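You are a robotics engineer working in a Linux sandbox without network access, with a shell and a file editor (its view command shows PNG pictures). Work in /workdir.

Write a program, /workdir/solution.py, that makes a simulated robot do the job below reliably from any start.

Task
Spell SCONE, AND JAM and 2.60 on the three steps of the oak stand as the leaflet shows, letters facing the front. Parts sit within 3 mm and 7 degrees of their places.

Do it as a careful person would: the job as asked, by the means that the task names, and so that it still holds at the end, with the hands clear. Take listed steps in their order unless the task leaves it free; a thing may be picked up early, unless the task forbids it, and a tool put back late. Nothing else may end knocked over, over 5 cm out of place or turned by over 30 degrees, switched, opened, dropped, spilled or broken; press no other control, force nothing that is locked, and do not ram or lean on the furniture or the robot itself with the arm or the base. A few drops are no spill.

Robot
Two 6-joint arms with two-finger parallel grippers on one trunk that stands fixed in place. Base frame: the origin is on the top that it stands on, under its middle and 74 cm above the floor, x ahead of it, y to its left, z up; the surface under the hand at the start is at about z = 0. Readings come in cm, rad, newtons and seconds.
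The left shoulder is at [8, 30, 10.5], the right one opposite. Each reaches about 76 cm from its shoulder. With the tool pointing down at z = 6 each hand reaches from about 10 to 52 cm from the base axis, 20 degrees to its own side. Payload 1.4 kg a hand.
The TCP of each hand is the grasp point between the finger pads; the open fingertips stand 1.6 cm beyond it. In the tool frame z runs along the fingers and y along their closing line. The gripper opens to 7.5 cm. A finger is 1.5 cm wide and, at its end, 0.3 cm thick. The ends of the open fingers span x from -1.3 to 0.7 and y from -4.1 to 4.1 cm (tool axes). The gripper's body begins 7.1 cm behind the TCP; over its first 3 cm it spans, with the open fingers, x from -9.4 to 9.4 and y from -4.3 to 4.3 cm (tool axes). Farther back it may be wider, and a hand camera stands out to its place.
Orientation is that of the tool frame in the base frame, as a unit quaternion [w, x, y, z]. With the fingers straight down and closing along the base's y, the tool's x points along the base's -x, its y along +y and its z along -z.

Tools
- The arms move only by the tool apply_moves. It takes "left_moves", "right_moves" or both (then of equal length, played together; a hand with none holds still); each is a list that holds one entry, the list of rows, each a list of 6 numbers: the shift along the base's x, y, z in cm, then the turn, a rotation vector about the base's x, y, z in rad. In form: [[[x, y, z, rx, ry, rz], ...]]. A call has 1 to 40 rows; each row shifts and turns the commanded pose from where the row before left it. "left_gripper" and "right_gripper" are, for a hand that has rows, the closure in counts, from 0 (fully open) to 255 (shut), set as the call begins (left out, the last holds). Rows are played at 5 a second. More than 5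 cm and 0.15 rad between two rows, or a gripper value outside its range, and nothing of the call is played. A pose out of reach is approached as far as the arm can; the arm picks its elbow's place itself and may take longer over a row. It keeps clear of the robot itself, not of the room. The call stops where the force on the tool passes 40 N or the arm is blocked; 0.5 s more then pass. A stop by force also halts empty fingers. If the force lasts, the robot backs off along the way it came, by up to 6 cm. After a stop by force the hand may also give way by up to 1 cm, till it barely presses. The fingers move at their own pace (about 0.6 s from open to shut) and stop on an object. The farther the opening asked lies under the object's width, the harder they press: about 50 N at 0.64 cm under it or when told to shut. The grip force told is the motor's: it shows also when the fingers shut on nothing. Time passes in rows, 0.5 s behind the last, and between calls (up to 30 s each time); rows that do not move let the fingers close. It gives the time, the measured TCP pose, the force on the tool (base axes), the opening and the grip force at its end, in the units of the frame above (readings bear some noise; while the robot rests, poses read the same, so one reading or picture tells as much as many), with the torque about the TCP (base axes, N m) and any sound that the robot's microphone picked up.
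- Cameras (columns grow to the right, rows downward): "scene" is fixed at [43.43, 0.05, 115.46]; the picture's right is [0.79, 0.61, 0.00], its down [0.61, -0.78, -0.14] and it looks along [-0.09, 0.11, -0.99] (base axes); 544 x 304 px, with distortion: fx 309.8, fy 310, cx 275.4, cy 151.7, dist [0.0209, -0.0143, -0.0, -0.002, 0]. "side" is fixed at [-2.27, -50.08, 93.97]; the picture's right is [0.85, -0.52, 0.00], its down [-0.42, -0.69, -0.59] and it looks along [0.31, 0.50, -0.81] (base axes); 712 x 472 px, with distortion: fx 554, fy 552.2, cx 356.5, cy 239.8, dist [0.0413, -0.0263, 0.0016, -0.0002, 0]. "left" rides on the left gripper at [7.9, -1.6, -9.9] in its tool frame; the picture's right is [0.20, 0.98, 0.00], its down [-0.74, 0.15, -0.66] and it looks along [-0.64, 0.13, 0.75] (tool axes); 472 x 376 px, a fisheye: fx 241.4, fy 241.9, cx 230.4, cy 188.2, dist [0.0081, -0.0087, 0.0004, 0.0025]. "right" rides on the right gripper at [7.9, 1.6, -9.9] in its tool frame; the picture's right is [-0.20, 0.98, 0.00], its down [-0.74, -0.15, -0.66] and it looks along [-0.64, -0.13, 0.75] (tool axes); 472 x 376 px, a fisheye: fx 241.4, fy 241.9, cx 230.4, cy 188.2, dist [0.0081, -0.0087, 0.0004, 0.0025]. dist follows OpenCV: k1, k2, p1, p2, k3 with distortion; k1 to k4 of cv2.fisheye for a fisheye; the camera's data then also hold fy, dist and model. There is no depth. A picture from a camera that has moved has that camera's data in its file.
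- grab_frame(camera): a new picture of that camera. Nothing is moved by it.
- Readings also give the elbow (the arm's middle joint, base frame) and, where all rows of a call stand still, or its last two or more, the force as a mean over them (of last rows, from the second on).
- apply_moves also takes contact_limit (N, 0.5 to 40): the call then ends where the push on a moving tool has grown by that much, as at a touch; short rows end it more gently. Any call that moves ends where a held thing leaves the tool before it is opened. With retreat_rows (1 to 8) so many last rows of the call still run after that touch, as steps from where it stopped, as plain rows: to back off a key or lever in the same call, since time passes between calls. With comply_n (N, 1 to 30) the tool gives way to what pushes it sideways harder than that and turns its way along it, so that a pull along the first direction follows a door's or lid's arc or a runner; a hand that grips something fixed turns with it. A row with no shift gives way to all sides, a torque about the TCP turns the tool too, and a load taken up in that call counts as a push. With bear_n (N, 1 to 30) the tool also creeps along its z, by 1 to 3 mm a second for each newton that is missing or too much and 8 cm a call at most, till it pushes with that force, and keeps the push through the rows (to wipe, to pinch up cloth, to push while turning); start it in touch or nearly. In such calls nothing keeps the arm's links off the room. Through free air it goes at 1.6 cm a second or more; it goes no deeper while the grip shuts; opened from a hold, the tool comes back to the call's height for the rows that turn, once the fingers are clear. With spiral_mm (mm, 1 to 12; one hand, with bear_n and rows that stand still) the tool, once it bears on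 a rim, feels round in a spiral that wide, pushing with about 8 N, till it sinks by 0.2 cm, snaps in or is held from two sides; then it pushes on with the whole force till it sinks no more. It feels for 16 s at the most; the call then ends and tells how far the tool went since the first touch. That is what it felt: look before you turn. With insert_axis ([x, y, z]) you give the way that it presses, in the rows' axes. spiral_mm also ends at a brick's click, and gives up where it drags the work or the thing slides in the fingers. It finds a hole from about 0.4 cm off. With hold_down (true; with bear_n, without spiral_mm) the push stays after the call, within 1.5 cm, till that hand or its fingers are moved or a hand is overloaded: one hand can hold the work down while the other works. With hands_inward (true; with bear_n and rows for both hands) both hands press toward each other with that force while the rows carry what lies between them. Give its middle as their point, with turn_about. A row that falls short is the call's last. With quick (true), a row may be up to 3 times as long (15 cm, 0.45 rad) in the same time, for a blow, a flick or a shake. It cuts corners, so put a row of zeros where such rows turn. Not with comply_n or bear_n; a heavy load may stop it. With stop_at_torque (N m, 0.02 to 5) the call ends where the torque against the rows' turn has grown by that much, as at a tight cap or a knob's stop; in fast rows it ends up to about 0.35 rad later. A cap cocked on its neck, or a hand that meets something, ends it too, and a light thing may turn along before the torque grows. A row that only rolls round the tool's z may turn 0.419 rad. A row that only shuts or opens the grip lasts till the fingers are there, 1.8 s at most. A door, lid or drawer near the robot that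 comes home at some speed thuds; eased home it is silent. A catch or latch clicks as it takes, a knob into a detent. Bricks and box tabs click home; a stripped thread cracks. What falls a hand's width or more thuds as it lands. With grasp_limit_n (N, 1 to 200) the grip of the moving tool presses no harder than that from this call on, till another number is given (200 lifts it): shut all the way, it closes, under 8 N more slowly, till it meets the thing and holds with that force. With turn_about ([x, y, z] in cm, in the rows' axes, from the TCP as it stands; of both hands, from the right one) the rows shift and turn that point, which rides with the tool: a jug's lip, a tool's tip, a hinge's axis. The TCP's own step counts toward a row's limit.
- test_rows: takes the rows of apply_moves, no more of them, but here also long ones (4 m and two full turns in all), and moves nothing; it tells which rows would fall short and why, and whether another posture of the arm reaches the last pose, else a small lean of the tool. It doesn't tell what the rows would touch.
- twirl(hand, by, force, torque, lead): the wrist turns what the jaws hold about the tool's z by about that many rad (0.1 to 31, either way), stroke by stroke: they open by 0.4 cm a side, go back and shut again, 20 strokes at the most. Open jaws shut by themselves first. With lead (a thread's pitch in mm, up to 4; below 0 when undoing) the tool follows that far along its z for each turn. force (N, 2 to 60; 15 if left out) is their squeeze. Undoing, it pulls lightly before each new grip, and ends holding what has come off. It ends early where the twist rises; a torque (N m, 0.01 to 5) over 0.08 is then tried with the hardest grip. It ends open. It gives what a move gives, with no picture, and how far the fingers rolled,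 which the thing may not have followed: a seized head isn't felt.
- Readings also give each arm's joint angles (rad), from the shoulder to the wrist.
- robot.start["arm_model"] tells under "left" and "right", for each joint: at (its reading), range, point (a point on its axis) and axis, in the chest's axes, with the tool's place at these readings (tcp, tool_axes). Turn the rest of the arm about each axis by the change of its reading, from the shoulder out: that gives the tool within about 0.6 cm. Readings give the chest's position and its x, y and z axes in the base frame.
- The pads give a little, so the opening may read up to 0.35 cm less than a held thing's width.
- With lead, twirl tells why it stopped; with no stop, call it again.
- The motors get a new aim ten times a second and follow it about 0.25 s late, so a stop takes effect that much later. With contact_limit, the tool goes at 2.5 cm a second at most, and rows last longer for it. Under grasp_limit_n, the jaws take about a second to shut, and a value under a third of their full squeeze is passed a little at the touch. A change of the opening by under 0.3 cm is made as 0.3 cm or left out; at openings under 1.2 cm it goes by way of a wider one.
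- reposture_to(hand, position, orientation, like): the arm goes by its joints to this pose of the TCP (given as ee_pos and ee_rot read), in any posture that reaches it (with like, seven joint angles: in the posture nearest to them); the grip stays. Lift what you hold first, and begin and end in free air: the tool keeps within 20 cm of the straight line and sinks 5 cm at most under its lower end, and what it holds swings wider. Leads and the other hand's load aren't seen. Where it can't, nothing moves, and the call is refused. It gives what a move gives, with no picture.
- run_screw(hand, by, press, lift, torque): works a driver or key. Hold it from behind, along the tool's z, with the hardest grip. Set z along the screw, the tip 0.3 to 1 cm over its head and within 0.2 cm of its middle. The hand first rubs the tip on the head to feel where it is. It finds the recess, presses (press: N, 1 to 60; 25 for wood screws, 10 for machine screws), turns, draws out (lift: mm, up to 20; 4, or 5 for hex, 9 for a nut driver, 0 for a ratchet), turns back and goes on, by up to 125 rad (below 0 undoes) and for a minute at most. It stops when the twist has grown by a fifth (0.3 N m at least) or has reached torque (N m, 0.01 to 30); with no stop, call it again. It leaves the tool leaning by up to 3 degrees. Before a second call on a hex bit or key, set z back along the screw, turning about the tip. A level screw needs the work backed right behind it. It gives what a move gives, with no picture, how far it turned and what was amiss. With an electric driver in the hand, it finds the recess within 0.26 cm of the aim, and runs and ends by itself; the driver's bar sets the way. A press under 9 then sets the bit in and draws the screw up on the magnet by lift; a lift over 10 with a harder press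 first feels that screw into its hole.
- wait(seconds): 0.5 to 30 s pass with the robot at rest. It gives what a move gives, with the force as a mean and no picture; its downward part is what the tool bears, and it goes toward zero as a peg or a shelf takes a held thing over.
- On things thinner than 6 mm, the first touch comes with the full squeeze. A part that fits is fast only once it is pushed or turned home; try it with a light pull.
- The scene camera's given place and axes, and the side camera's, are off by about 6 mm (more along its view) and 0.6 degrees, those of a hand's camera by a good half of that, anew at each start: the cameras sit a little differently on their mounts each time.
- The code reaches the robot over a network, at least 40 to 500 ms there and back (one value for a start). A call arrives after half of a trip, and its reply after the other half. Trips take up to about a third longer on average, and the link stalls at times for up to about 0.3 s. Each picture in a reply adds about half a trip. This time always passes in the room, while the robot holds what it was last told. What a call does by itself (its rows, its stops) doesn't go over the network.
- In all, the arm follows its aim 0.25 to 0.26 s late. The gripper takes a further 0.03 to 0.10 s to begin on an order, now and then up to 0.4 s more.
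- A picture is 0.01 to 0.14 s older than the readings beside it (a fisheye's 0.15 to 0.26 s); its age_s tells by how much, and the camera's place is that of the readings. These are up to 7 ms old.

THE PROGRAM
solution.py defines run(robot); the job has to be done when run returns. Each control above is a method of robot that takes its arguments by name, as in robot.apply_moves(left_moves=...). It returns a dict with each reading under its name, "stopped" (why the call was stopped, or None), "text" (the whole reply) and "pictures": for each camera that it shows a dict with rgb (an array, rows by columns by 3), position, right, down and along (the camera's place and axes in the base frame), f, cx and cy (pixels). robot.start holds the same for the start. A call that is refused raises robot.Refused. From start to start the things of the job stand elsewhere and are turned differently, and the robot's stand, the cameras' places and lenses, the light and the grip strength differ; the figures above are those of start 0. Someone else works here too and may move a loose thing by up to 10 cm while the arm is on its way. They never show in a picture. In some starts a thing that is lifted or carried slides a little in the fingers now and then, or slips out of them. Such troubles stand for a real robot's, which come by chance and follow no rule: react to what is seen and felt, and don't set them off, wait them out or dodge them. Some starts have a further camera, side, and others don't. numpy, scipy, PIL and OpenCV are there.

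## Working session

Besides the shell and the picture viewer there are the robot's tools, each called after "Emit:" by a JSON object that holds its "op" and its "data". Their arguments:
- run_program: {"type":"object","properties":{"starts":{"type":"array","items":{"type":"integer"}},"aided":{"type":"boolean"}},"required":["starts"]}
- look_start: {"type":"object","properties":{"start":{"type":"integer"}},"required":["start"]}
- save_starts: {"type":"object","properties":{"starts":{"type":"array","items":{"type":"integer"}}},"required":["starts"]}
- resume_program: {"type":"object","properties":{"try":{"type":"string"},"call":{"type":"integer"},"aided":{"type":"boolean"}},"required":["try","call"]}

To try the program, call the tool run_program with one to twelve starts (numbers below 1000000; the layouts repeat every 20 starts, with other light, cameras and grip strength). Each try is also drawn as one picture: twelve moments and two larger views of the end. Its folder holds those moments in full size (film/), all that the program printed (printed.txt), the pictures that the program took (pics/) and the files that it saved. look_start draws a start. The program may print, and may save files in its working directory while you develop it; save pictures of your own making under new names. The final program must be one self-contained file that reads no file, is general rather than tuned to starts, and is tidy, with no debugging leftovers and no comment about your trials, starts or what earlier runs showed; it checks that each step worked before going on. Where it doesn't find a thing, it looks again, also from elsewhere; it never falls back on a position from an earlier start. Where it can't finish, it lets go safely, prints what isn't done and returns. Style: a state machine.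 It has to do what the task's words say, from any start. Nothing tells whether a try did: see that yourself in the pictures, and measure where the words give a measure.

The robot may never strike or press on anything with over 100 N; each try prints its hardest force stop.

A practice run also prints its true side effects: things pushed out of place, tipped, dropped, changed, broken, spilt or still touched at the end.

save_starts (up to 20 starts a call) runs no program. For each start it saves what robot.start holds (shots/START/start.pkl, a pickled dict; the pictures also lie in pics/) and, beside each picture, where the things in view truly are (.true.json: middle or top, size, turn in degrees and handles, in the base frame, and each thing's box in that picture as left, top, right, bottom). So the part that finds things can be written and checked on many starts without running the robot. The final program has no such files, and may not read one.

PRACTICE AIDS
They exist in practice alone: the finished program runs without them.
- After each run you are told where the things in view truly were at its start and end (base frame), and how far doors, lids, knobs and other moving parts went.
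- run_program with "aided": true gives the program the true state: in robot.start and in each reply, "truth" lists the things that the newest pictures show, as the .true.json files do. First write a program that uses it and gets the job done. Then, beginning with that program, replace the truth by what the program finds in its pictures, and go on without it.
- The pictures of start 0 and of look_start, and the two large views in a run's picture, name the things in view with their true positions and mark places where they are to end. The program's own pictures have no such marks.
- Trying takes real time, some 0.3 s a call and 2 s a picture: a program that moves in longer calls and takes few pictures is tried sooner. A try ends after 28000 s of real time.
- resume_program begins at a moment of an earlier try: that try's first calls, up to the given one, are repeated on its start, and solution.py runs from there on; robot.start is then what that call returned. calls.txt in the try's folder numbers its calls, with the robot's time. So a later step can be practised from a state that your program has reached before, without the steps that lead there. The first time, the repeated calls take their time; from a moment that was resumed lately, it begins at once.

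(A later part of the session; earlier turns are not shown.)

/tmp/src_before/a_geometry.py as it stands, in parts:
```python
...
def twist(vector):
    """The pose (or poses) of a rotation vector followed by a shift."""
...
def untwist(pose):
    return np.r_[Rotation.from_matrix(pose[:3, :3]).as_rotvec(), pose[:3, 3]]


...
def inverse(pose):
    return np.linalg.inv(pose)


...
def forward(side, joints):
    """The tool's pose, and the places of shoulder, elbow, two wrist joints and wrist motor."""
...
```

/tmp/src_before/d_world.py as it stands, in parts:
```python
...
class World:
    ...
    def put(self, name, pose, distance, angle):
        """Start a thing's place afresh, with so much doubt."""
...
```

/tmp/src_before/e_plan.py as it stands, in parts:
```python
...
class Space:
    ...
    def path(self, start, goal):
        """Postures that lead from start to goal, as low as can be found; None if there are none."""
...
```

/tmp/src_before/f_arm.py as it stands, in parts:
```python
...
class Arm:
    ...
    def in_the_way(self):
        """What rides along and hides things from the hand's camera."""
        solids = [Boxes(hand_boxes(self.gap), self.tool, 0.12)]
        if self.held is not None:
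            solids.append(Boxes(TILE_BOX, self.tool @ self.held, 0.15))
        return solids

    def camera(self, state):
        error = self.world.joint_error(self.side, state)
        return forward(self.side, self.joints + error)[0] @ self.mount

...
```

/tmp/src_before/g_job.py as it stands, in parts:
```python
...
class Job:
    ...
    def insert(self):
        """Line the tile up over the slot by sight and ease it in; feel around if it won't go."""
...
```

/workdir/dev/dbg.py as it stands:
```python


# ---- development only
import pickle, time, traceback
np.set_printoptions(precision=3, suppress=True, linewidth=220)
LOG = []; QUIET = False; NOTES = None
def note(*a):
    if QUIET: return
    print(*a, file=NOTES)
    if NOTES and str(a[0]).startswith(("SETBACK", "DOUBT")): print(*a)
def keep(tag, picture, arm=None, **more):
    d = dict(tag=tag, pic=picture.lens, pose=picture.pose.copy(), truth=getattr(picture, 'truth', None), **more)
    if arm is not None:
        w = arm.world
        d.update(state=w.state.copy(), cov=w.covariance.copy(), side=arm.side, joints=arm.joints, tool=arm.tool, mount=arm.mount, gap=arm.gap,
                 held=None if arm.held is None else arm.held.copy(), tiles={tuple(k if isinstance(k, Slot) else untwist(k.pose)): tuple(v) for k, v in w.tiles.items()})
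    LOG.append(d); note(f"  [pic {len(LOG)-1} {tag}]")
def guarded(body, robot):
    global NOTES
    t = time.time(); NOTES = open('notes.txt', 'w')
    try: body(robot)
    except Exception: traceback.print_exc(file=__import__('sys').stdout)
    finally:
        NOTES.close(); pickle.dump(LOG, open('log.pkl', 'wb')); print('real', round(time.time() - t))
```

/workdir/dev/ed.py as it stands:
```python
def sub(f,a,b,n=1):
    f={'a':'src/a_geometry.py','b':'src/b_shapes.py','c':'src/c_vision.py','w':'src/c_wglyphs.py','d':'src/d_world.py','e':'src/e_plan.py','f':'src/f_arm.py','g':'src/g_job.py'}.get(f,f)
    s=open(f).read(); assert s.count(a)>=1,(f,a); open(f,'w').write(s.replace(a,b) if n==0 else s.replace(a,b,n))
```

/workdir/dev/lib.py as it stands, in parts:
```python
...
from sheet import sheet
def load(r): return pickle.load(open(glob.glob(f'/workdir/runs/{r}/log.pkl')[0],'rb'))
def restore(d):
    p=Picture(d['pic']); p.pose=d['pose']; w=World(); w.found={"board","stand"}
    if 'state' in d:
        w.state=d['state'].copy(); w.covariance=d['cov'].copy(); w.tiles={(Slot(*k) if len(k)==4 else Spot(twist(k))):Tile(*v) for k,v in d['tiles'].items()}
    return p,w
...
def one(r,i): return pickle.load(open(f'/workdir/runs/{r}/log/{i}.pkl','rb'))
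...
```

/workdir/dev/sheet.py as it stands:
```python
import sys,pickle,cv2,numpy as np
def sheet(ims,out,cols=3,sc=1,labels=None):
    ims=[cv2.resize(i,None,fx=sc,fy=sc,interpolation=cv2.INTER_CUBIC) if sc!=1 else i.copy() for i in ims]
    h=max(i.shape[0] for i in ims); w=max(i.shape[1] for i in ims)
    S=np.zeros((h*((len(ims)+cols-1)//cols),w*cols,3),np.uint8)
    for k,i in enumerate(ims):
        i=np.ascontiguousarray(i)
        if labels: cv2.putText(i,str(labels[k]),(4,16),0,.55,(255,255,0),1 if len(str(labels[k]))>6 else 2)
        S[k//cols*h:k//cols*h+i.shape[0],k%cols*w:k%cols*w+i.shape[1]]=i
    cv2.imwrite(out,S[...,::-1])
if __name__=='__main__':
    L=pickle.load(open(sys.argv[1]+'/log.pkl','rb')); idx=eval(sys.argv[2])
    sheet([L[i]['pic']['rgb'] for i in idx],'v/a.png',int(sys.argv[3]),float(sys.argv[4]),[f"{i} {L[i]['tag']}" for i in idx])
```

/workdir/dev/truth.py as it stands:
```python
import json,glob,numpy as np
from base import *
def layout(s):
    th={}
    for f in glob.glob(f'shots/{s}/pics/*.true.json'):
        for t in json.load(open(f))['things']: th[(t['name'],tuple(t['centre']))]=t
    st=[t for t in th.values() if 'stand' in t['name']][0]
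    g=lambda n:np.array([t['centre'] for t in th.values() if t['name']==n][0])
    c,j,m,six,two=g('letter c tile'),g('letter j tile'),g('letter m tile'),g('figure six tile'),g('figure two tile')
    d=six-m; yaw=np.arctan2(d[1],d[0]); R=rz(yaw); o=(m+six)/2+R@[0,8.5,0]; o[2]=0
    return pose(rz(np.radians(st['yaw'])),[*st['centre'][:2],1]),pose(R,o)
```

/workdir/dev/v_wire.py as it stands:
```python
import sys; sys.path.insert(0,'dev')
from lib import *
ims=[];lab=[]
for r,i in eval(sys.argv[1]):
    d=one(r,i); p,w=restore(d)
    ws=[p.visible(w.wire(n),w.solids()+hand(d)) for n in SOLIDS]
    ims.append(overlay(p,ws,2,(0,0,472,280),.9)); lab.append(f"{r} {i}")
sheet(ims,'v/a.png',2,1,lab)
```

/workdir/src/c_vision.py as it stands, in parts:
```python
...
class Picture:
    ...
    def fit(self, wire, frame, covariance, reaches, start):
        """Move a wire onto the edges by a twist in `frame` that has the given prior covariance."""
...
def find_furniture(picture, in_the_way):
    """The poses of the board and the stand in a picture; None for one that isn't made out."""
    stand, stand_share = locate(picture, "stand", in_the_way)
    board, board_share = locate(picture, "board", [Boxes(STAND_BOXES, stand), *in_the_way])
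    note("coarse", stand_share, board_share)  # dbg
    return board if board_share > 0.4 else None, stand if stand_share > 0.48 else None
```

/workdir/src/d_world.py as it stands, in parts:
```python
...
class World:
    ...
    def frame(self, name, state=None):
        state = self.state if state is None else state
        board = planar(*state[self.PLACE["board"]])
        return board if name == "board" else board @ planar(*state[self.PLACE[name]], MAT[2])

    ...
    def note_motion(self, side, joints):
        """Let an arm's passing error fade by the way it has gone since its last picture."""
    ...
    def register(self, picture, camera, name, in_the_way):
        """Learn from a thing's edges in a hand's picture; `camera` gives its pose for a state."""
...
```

```bash
cd /workdir; export OMP_NUM_THREADS=1 OPENBLAS_NUM_THREADS=1; cat > dev/t_replay.py <<'E'
# replay logged pictures through the filter: t_replay.py "glob" part N withboard
import sys,os; sys.path.insert(0,'dev')
from lib import *
import lib
from truth import layout
MSG=[]; lib.note=lambda *a: MSG.append(str(a[0]))
for r in sorted(sum([glob.glob('runs/'+g) for g in sys.argv[1].split()],[]))[int(sys.argv[2])::2]:
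    N=int(sys.argv[3]); S,B=layout(int(r.split('start')[1])%20)
    L=load(r[5:])[:N] if os.path.exists(r+'/log.pkl') else (one(r[5:],i) for i in range(min(N,len(os.listdir(r+'/log')))))
    w=None; out=[]; MSG.clear(); ev=[]; t=time.time()
    for i,d in enumerate(L):
        p,old=restore(d); a=Arm.__new__(Arm); a.side=d['side']; a.read_tool=forward(a.side,d['joints'])[0]; a.held=d['held']; a.gap=d['gap']; a.mount=d['mount']
        if w is None: w=old; w.found={'board'}
        a.world=w; w.tiles=old.tiles; w.note_motion(a.side,a.joints); p.pose=a.camera(w.state)
        names={'over':['stand','board'][:1+int(sys.argv[4])],'glance':['stand','board'],'stand':['stand'],'board':['board','stand'][:1+(d['tool'][2,3]>17)]}[d['tag']]
        if d['tag']=='over':
            if i>0 and 'stand' in w.found: names=[]
            else:
                st=find_furniture(p,a.in_the_way())[1]
                if st is None: continue
                w.put('stand',st,3.0,.06)
        for n in names:
            k=len(MSG)
            try: s=w.register(p,a.camera,n,a.in_the_way())
            except Astray: ev.append(f'ASTRAY{i}'); continue
            if any('JOLT' in m for m in MSG[k:]): ev.append(f'jolt{i}{n[0]}')
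            if s>0: out.append((s,i,n[0]))
    e=untwist(inverse(inverse(B)@S)@inverse(w.frame('board'))@w.frame('stand'))
    print(r[5:],'err',e[2:5].round(2),'first',[round(float(o[0]),2) for o in out[:4]],'low',[f'{o[1]}{o[2]}:{o[0]:.2f}' for o in sorted(out)[:3]],'n<.5:',sum(o[0]<.5 for o in out),ev,round(time.time()-t),flush=True)
E
for wb in 0 1; do echo with board $wb; (python3 dev/t_replay.py "021* 022*" 0 12 $wb & python3 dev/t_replay.py "021* 022*" 1 12 $wb; wait) | cut -c1-190; done
```

```text
with board 0
021_start207 err [ 0.   -0.04 -0.01] first [0.83, 0.66, 0.82, 0.67] low ['3s:0.59', '6b:0.64', '5b:0.65'] n<.5: 0 [] 8
021_start204 err [-0.01  0.04 -0.05] first [0.92, 0.73, 0.91, 0.72] low ['4b:0.58', '6b:0.61', '5b:0.62'] n<.5: 0 [] 8
021_start210 err [-0.   -0.02 -0.06] first [0.92, 0.74, 0.91, 0.75] low ['4s:0.52', '5s:0.54', '4b:0.59'] n<.5: 0 [] 9
021_start213 err [-0.    0.    0.01] first [0.91, 0.69, 0.91, 0.71] low ['4b:0.42', '3b:0.47', '8b:0.50'] n<.5: 2 [] 11
021_start214 err [ 0.   -0.09  0.01] first [0.83, 0.75, 0.86, 0.75] low ['6s:0.56', '11b:0.65', '6b:0.70'] n<.5: 0 [] 7
021_start215 err [-0.    0.    0.02] first [0.89, 0.68, 0.88, 0.71] low ['11b:0.60', '7s:0.65', '9s:0.67'] n<.5: 0 [] 8
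021_start219 err [-0.01  0.04 -0.04] first [0.91, 0.69, 0.9, 0.74] low ['6b:0.64', '5b:0.67', '3b:0.69'] n<.5: 0 [] 7
021_start217 err [0.   0.04 0.05] first [0.83, 0.69, 0.75, 0.92] low ['4s:0.63', '5s:0.66', '7b:0.68'] n<.5: 0 ['ASTRAY1'] 8
022_start300 err [-0.    0.07 -0.08] first [0.88, 0.65, 0.83, 0.66] low ['6b:0.65', '5b:0.65', '1b:0.65'] n<.5: 0 [] 6
022_start210 err [-0.   -0.   -0.06] first [0.92, 0.74, 0.91, 0.74] low ['11b:0.53', '4s:0.53', '9b:0.54'] n<.5: 0 [] 12
022_start302 err [ 0.    0.03 -0.04] first [0.88, 0.74, 0.91, 0.72] low ['7b:0.71', '5s:0.71', '8b:0.72'] n<.5: 0 [] 6
022_start305 err [ 0.   -0.07 -0.03] first [0.83, 0.75, 0.91, 0.73] low ['3s:0.65', '4b:0.68', '3b:0.70'] n<.5: 0 ['jolt3s'] 8
022_start301 err [-0. -0.  0.] first [0.92, 0.73, 0.9, 0.72] low ['4b:0.58', '3b:0.58', '2b:0.72'] n<.5: 0 [] 9
022_start308 err [ 0.   -0.   -0.02] first [0.76, 0.72, 0.76, 0.72] low ['10b:0.64', '6b:0.66', '7b:0.68'] n<.5: 0 [] 7
022_start303 err [-0.    0.   -0.01] first [0.77, 0.74, 0.6, 0.74] low ['1s:0.60', '6b:0.61', '2s:0.62'] n<.5: 0 [] 9
022_start311 err [-0.    0.01 -0.04] first [0.9, 0.71, 0.89, 0.71] low ['10b:0.67', '11b:0.67', '9b:0.69'] n<.5: 0 [] 7
022_start306 err [-0.01  0.03  0.01] first [0.75, 0.64, 0.8, 0.69] low ['1b:0.64', '6b:0.64', '5b:0.69'] n<.5: 0 [] 8
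022_start316 err [-0.01  0.01  0.01] first [0.9, 0.77, 0.92, 0.75] low ['6s:0.69', '3b:0.75', '2b:0.75'] n<.5: 0 [] 6
022_start309 err [ 0.   -0.02 -0.01] first [0.88, 0.62, 0.87, 0.69] low ['1b:0.62', '8s:0.66', '3b:0.67'] n<.5: 0 [] 8
022_start312 err [ 0.01 -0.02 -0.04] first [0.79, 0.69, 0.86, 0.7] low ['11b:0.60', '3b:0.65', '8b:0.68'] n<.5: 0 [] 7
with board 1
021_start207 err [ 0.   -0.05 -0.02] first [0.83, 0.68, 0.66, 0.82] low ['3s:0.61', '6b:0.64', '5b:0.66'] n<.5: 0 [] 7
021_start204 err [-0.01  0.05 -0.05] first [0.92, 0.73, 0.73, 0.91] low ['4b:0.58', '6b:0.61', '5b:0.63'] n<.5: 0 [] 8
021_start210 err [-0.   -0.02 -0.06] first [0.92, 0.74, 0.91, 0.75] low ['4s:0.51', '5s:0.54', '4b:0.58'] n<.5: 0 [] 9
021_start213 err [-0.    0.01  0.  ] first [0.91, 0.68, 0.7, 0.91] low ['4b:0.42', '3b:0.47', '8b:0.50'] n<.5: 2 [] 11
021_start214 err [ 0.   -0.1   0.01] first [0.83, 0.7, 0.75, 0.86] low ['6s:0.56', '11b:0.65', '0b:0.70'] n<.5: 0 [] 7
021_start215 err [-0.   -0.    0.01] first [0.89, 0.64, 0.69, 0.88] low ['11b:0.61', '0b:0.64', '7s:0.65'] n<.5: 0 [] 8
021_start217 err [0.   0.06 0.07] first [0.83, 0.71, 0.76, 0.94] low ['4s:0.63', '5s:0.65', '7b:0.68'] n<.5: 0 [] 7
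021_start219 err [-0.01  0.04 -0.04] first [0.91, 0.66, 0.69, 0.9] low ['6b:0.64', '0b:0.66', '5b:0.67'] n<.5: 0 [] 7
022_start300 err [-0.    0.07 -0.06] first [0.88, 0.62, 0.65, 0.83] low ['0b:0.62', '6b:0.65', '5b:0.65'] n<.5: 0 [] 6
022_start210 err [-0.   -0.01 -0.06] first [0.92, 0.74, 0.91, 0.74] low ['4s:0.54', '11b:0.54', '9b:0.54'] n<.5: 0 [] 11
022_start302 err [ 0.    0.03 -0.04] first [0.88, 0.74, 0.91, 0.72] low ['7b:0.71', '5s:0.71', '8b:0.72'] n<.5: 0 ['ASTRAY0'] 7
022_start301 err [-0.    0.    0.01] first [0.92, 0.65, 0.73, 0.89] low ['4b:0.58', '3b:0.58', '0b:0.65'] n<.5: 0 [] 9
022_start305 err [ 0.   -0.07 -0.03] first [0.83, 0.71, 0.76, 0.91] low ['3s:0.65', '4b:0.68', '3b:0.69'] n<.5: 0 ['jolt3s'] 7
022_start308 err [ 0.   -0.01 -0.02] first [0.76, 0.64, 0.72, 0.77] low ['10b:0.64', '0b:0.64', '6b:0.66'] n<.5: 0 [] 7
022_start303 err [ 0.   -0.02 -0.03] first [0.77, 0.69, 0.75, 0.57] low ['2s:0.57', '1s:0.57', '6b:0.61'] n<.5: 0 [] 9
022_start311 err [-0.    0.01 -0.04] first [0.89, 0.63, 0.71, 0.89] low ['0b:0.63', '10b:0.67', '11b:0.67'] n<.5: 0 [] 7
022_start306 err [-0.01  0.02  0.  ] first [0.76, 0.67, 0.64, 0.8] low ['6b:0.64', '1b:0.64', '0b:0.67'] n<.5: 0 [] 7
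022_start316 err [-0.01  0.01  0.01] first [0.9, 0.71, 0.77, 0.92] low ['6s:0.69', '0b:0.71', '2b:0.75'] n<.5: 0 [] 5
022_start309 err [-0.   -0.02 -0.  ] first [0.88, 0.62, 0.63, 0.87] low ['0b:0.62', '1b:0.63', '8s:0.65'] n<.5: 0 [] 7
022_start312 err [ 0.01 -0.02 -0.04] first [0.79, 0.7, 0.69, 0.86] low ['11b:0.60', '3b:0.65', '8b:0.68'] n<.5: 0 [] 7
```

```bash
cd /workdir; export OMP_NUM_THREADS=1 OPENBLAS_NUM_THREADS=1; python3 - <<'E'
import sys,re; sys.path.insert(0,'dev')
from ed import sub
sub('d',"""                if np.linalg.norm((wider[2].twist - fit.twist)[3:]) > 2.0 > np.trace(doubt) ** 0.5:""","""                if np.trace(doubt) < 1.0 and np.linalg.norm(wider[2].twist[3:]) > 2.0:""")
E
(python3 dev/t_replay.py "021* 022*" 0 220 1 & python3 dev/t_replay.py "021* 022*" 1 220 1; wait) | sed 's/first.*low/low/' | cut -c1-220
```

```text
021_start204 err [-0.01  0.06 -0.05] low ['4b:0.58', '17b:0.61', '6b:0.61'] n<.5: 0 [] 16
021_start207 err [ 0.01 -0.03 -0.22] low ['18b:0.51', '144b:0.52', '166b:0.52'] n<.5: 0 ['jolt31b', 'jolt149b'] 46
021_start210 err [ 0.01 -0.04  0.46] low ['154b:0.22', '168b:0.24', '137b:0.24'] n<.5: 20 ['jolt36b', 'jolt44b', 'jolt46b', 'jolt135b', 'jolt136b', 'jolt138b', 'jolt141b', 'jolt152b', 'ASTRAY153', 'jolt155b', 'jolt158b',
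021_start213 err [-0.    0.04  0.01] low ['74b:0.14', '107b:0.31', '106b:0.31'] n<.5: 29 ['jolt71s'] 81
021_start214 err [ 0.   -0.07  0.03] low ['78s:0.54', '77s:0.55', '6s:0.56'] n<.5: 0 [] 26
021_start215 err [-0.   -0.    0.03] low ['71s:0.58', '69s:0.58', '11b:0.60'] n<.5: 0 [] 18
021_start217 err [0.   0.05 0.08] low ['74s:0.56', '77s:0.56', '89s:0.56'] n<.5: 0 [] 31
021_start219 err [-0.01  0.05 -0.03] low ['78s:0.58', '74s:0.60', '73s:0.61'] n<.5: 0 [] 20
022_start210 err [-0.   -0.03  0.01] low ['4s:0.53', '9b:0.54', '11b:0.55'] n<.5: 0 [] 18
022_start300 err [-0.    0.06 -0.03] low ['20b:0.40', '45b:0.55', '21b:0.57'] n<.5: 1 ['jolt27b'] 18
022_start302 err [ 0.   -0.03 -0.02] low ['16b:0.35', '2b:0.37', '4b:0.41'] n<.5: 4 ['ASTRAY1', 'ASTRAY3', 'ASTRAY5', 'ASTRAY8', 'ASTRAY9', 'ASTRAY10', 'ASTRAY12', 'ASTRAY13', 'jolt17s', 'ASTRAY21', 'jolt22b', 'ASTRAY28'
022_start305 err [ 0.   -0.05  0.01] low ['12b:0.48', '35b:0.49', '18b:0.56'] n<.5: 2 [] 17
022_start301 err [ 0.   -0.04  0.03] low ['48b:0.43', '103b:0.48', '56b:0.49'] n<.5: 13 [] 48
022_start308 err [ 0.   -0.02  0.02] low ['52s:0.46', '51s:0.57', '25s:0.57'] n<.5: 1 [] 14
022_start303 err [ 0.   -0.02 -0.03] low ['2s:0.57', '1s:0.57', '37s:0.60'] n<.5: 0 [] 14
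022_start306 err [-0.01  0.01  0.  ] low ['39s:0.51', '41b:0.58', '21b:0.59'] n<.5: 0 [] 16
022_start311 err [ 0.08  0.77 -1.54] low ['26s:0.07', '29s:0.14', '28s:0.21'] n<.5: 6 ['jolt16b', 'jolt19b', 'jolt32s', 'ASTRAY36', 'ASTRAY39'] 24
022_start309 err [ 0.   -0.02 -0.  ] low ['47b:0.55', '53b:0.55', '16b:0.56'] n<.5: 0 ['jolt1b'] 18
022_start312 err [ 0.01  0.03 -0.05] low ['17b:0.59', '35b:0.59', '11b:0.60'] n<.5: 0 [] 12
022_start316 err [-0.01 -0.    0.  ] low ['21b:0.46', '11b:0.52', '0b:0.55'] n<.5: 1 ['ASTRAY1', 'ASTRAY2', 'ASTRAY3', 'ASTRAY4', 'ASTRAY5', 'ASTRAY6', 'ASTRAY7', 'ASTRAY8', 'ASTRAY9', 'ASTRAY12', 'ASTRAY13', 'ASTRAY14',
```

```bash
cd /workdir; export OMP_NUM_THREADS=1; python3 dev/v_wire.py "[('021_start213',74),('021_start213',77),('021_start213',106),('021_start207',31)]"; grep -nE "^(=====|setback|FOUND|DOUBT|   examine|   SLID|   find|   SHIFT)" runs/021_start213/notes.txt | sed -e "s/array//g; s/  */ /g" | cut -c1-170 | sed -n 8,34p
```

```text
393:===== D cost 0.03 side 1 width 0.8 tilt 10 ('board', ([-35.2, 0. , 1. ]), ([0., 0., 1.]), False) ('stand', ([-3.8, -0.5, 5. ]), ([0., 0., 1.]), False)
414:setback: the hand was stopped: stopped in row 9 (left hand): the held thing left the tool; the commanded pose is now the measured one
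426: examine [33.894 17.732 2.006]
446: find [7.944] None [32.963 18.545 3.8 ] [0. 0. 1.]
448:FOUND D None [-18.534 -4.079 3.8 ] [0. 0. 1.]
450:===== D cost 0.15 side 1 width 0.8 tilt 15 ('board', ([-18.534, -4.079, 1. ]), ([0., 0., 1.]), False) ('stand', ([-3.8, -0.5, 5. ]), ([0., 0., 1.]), False)
505:===== J cost 0.11 side 1 width 0.8 tilt 15 ('board', ([-22.8, 0. , 1. ]), ([0., 0., 1.]), False) ('stand', ([ 3.8, -0.5, 5. ]), ([0., 0., 1.]), False)
551:===== A cost 0.25 side 1 width 0.8 tilt 20 ('board', ([-29. , 8.5, 1. ]), ([0., 0., 1.]), False) ('stand', ([ 7.6, -0.5, 5. ]), ([0., 0., 1.]), False)
597:===== M cost 0.42 side 1 width 0.8 tilt 20 ('board', ([-35.2, -8.5, 1. ]), ([0., 0., 1.]), False) ('stand', ([11.4, -0.5, 5. ]), ([0., 0., 1.]), False)
618:setback: the hand was stopped: stopped in row 13 (left hand): the held thing left the tool; the commanded pose is now the measured one
630: examine [28.824 3.838 4.791]
650: find [26.56] None [28.782 3.362 4. ] [ 0. -1. 0.]
652:FOUND None None [-3.378 -8.213 4. ] [ 0. 1. -0.]
654:===== M cost 7.41 side -1 width 5.6 tilt 40 ('board', ([-0.598, -8.543, 4. ]), ([ 0., 1., -0.]), False) ('board', ([45.075, -4.6 , 1.6 ]), ([1., 0., 0.]), False)
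704: SHIFTED
718:FOUND None None [47.653 -5.953 1.556] [1. 0.002 0.001]
720:===== M cost 5.75 side -1 width 5.6 tilt 0 ('board', ([50.167, -7.186, 1.553]), ([1. , 0.002, 0.001]), False) ('board', ([50.3, -6. , 1.6]), ([1., 0., 0.]), False)
728: SHIFTED
764: SHIFTED
779:FOUND M None [47.513 -5.187 1.63 ] [-1. -0.012 -0.003]
781:===== M cost 6.30 side -1 width 0.8 tilt 40 ('board', ([50.313, -5.147, 1.639]), ([-1. , -0.012, -0.003]), False) ('board', ([22.8, 8.5, 1. ]), ([0., 0., 1.]), True)
847:DOUBT
850: examine [ 44.683 -23.212 3.8 ]
869: find [4.235] Slot(owner='board', x=22.8, y=8.5, z=np.float64(1.0)) [ 44.67 -23.222 3.8 ] [0. 0. 1.]
884:FOUND None Slot(owner='board', x=22.8, y=8.5, z=np.float64(1.0)) [22.8 8.5 3.8] [ 0. 0. -1.]
886:===== M cost 6.53 side -1 width 0.8 tilt 50 ('board', ([22.8, 8.5, 6.6]), ([ 0., 0., -1.]), False) ('board', ([49.925, -7.4 , 1.6 ]), ([1., 0., 0.]), False)
932: SHIFTED
```

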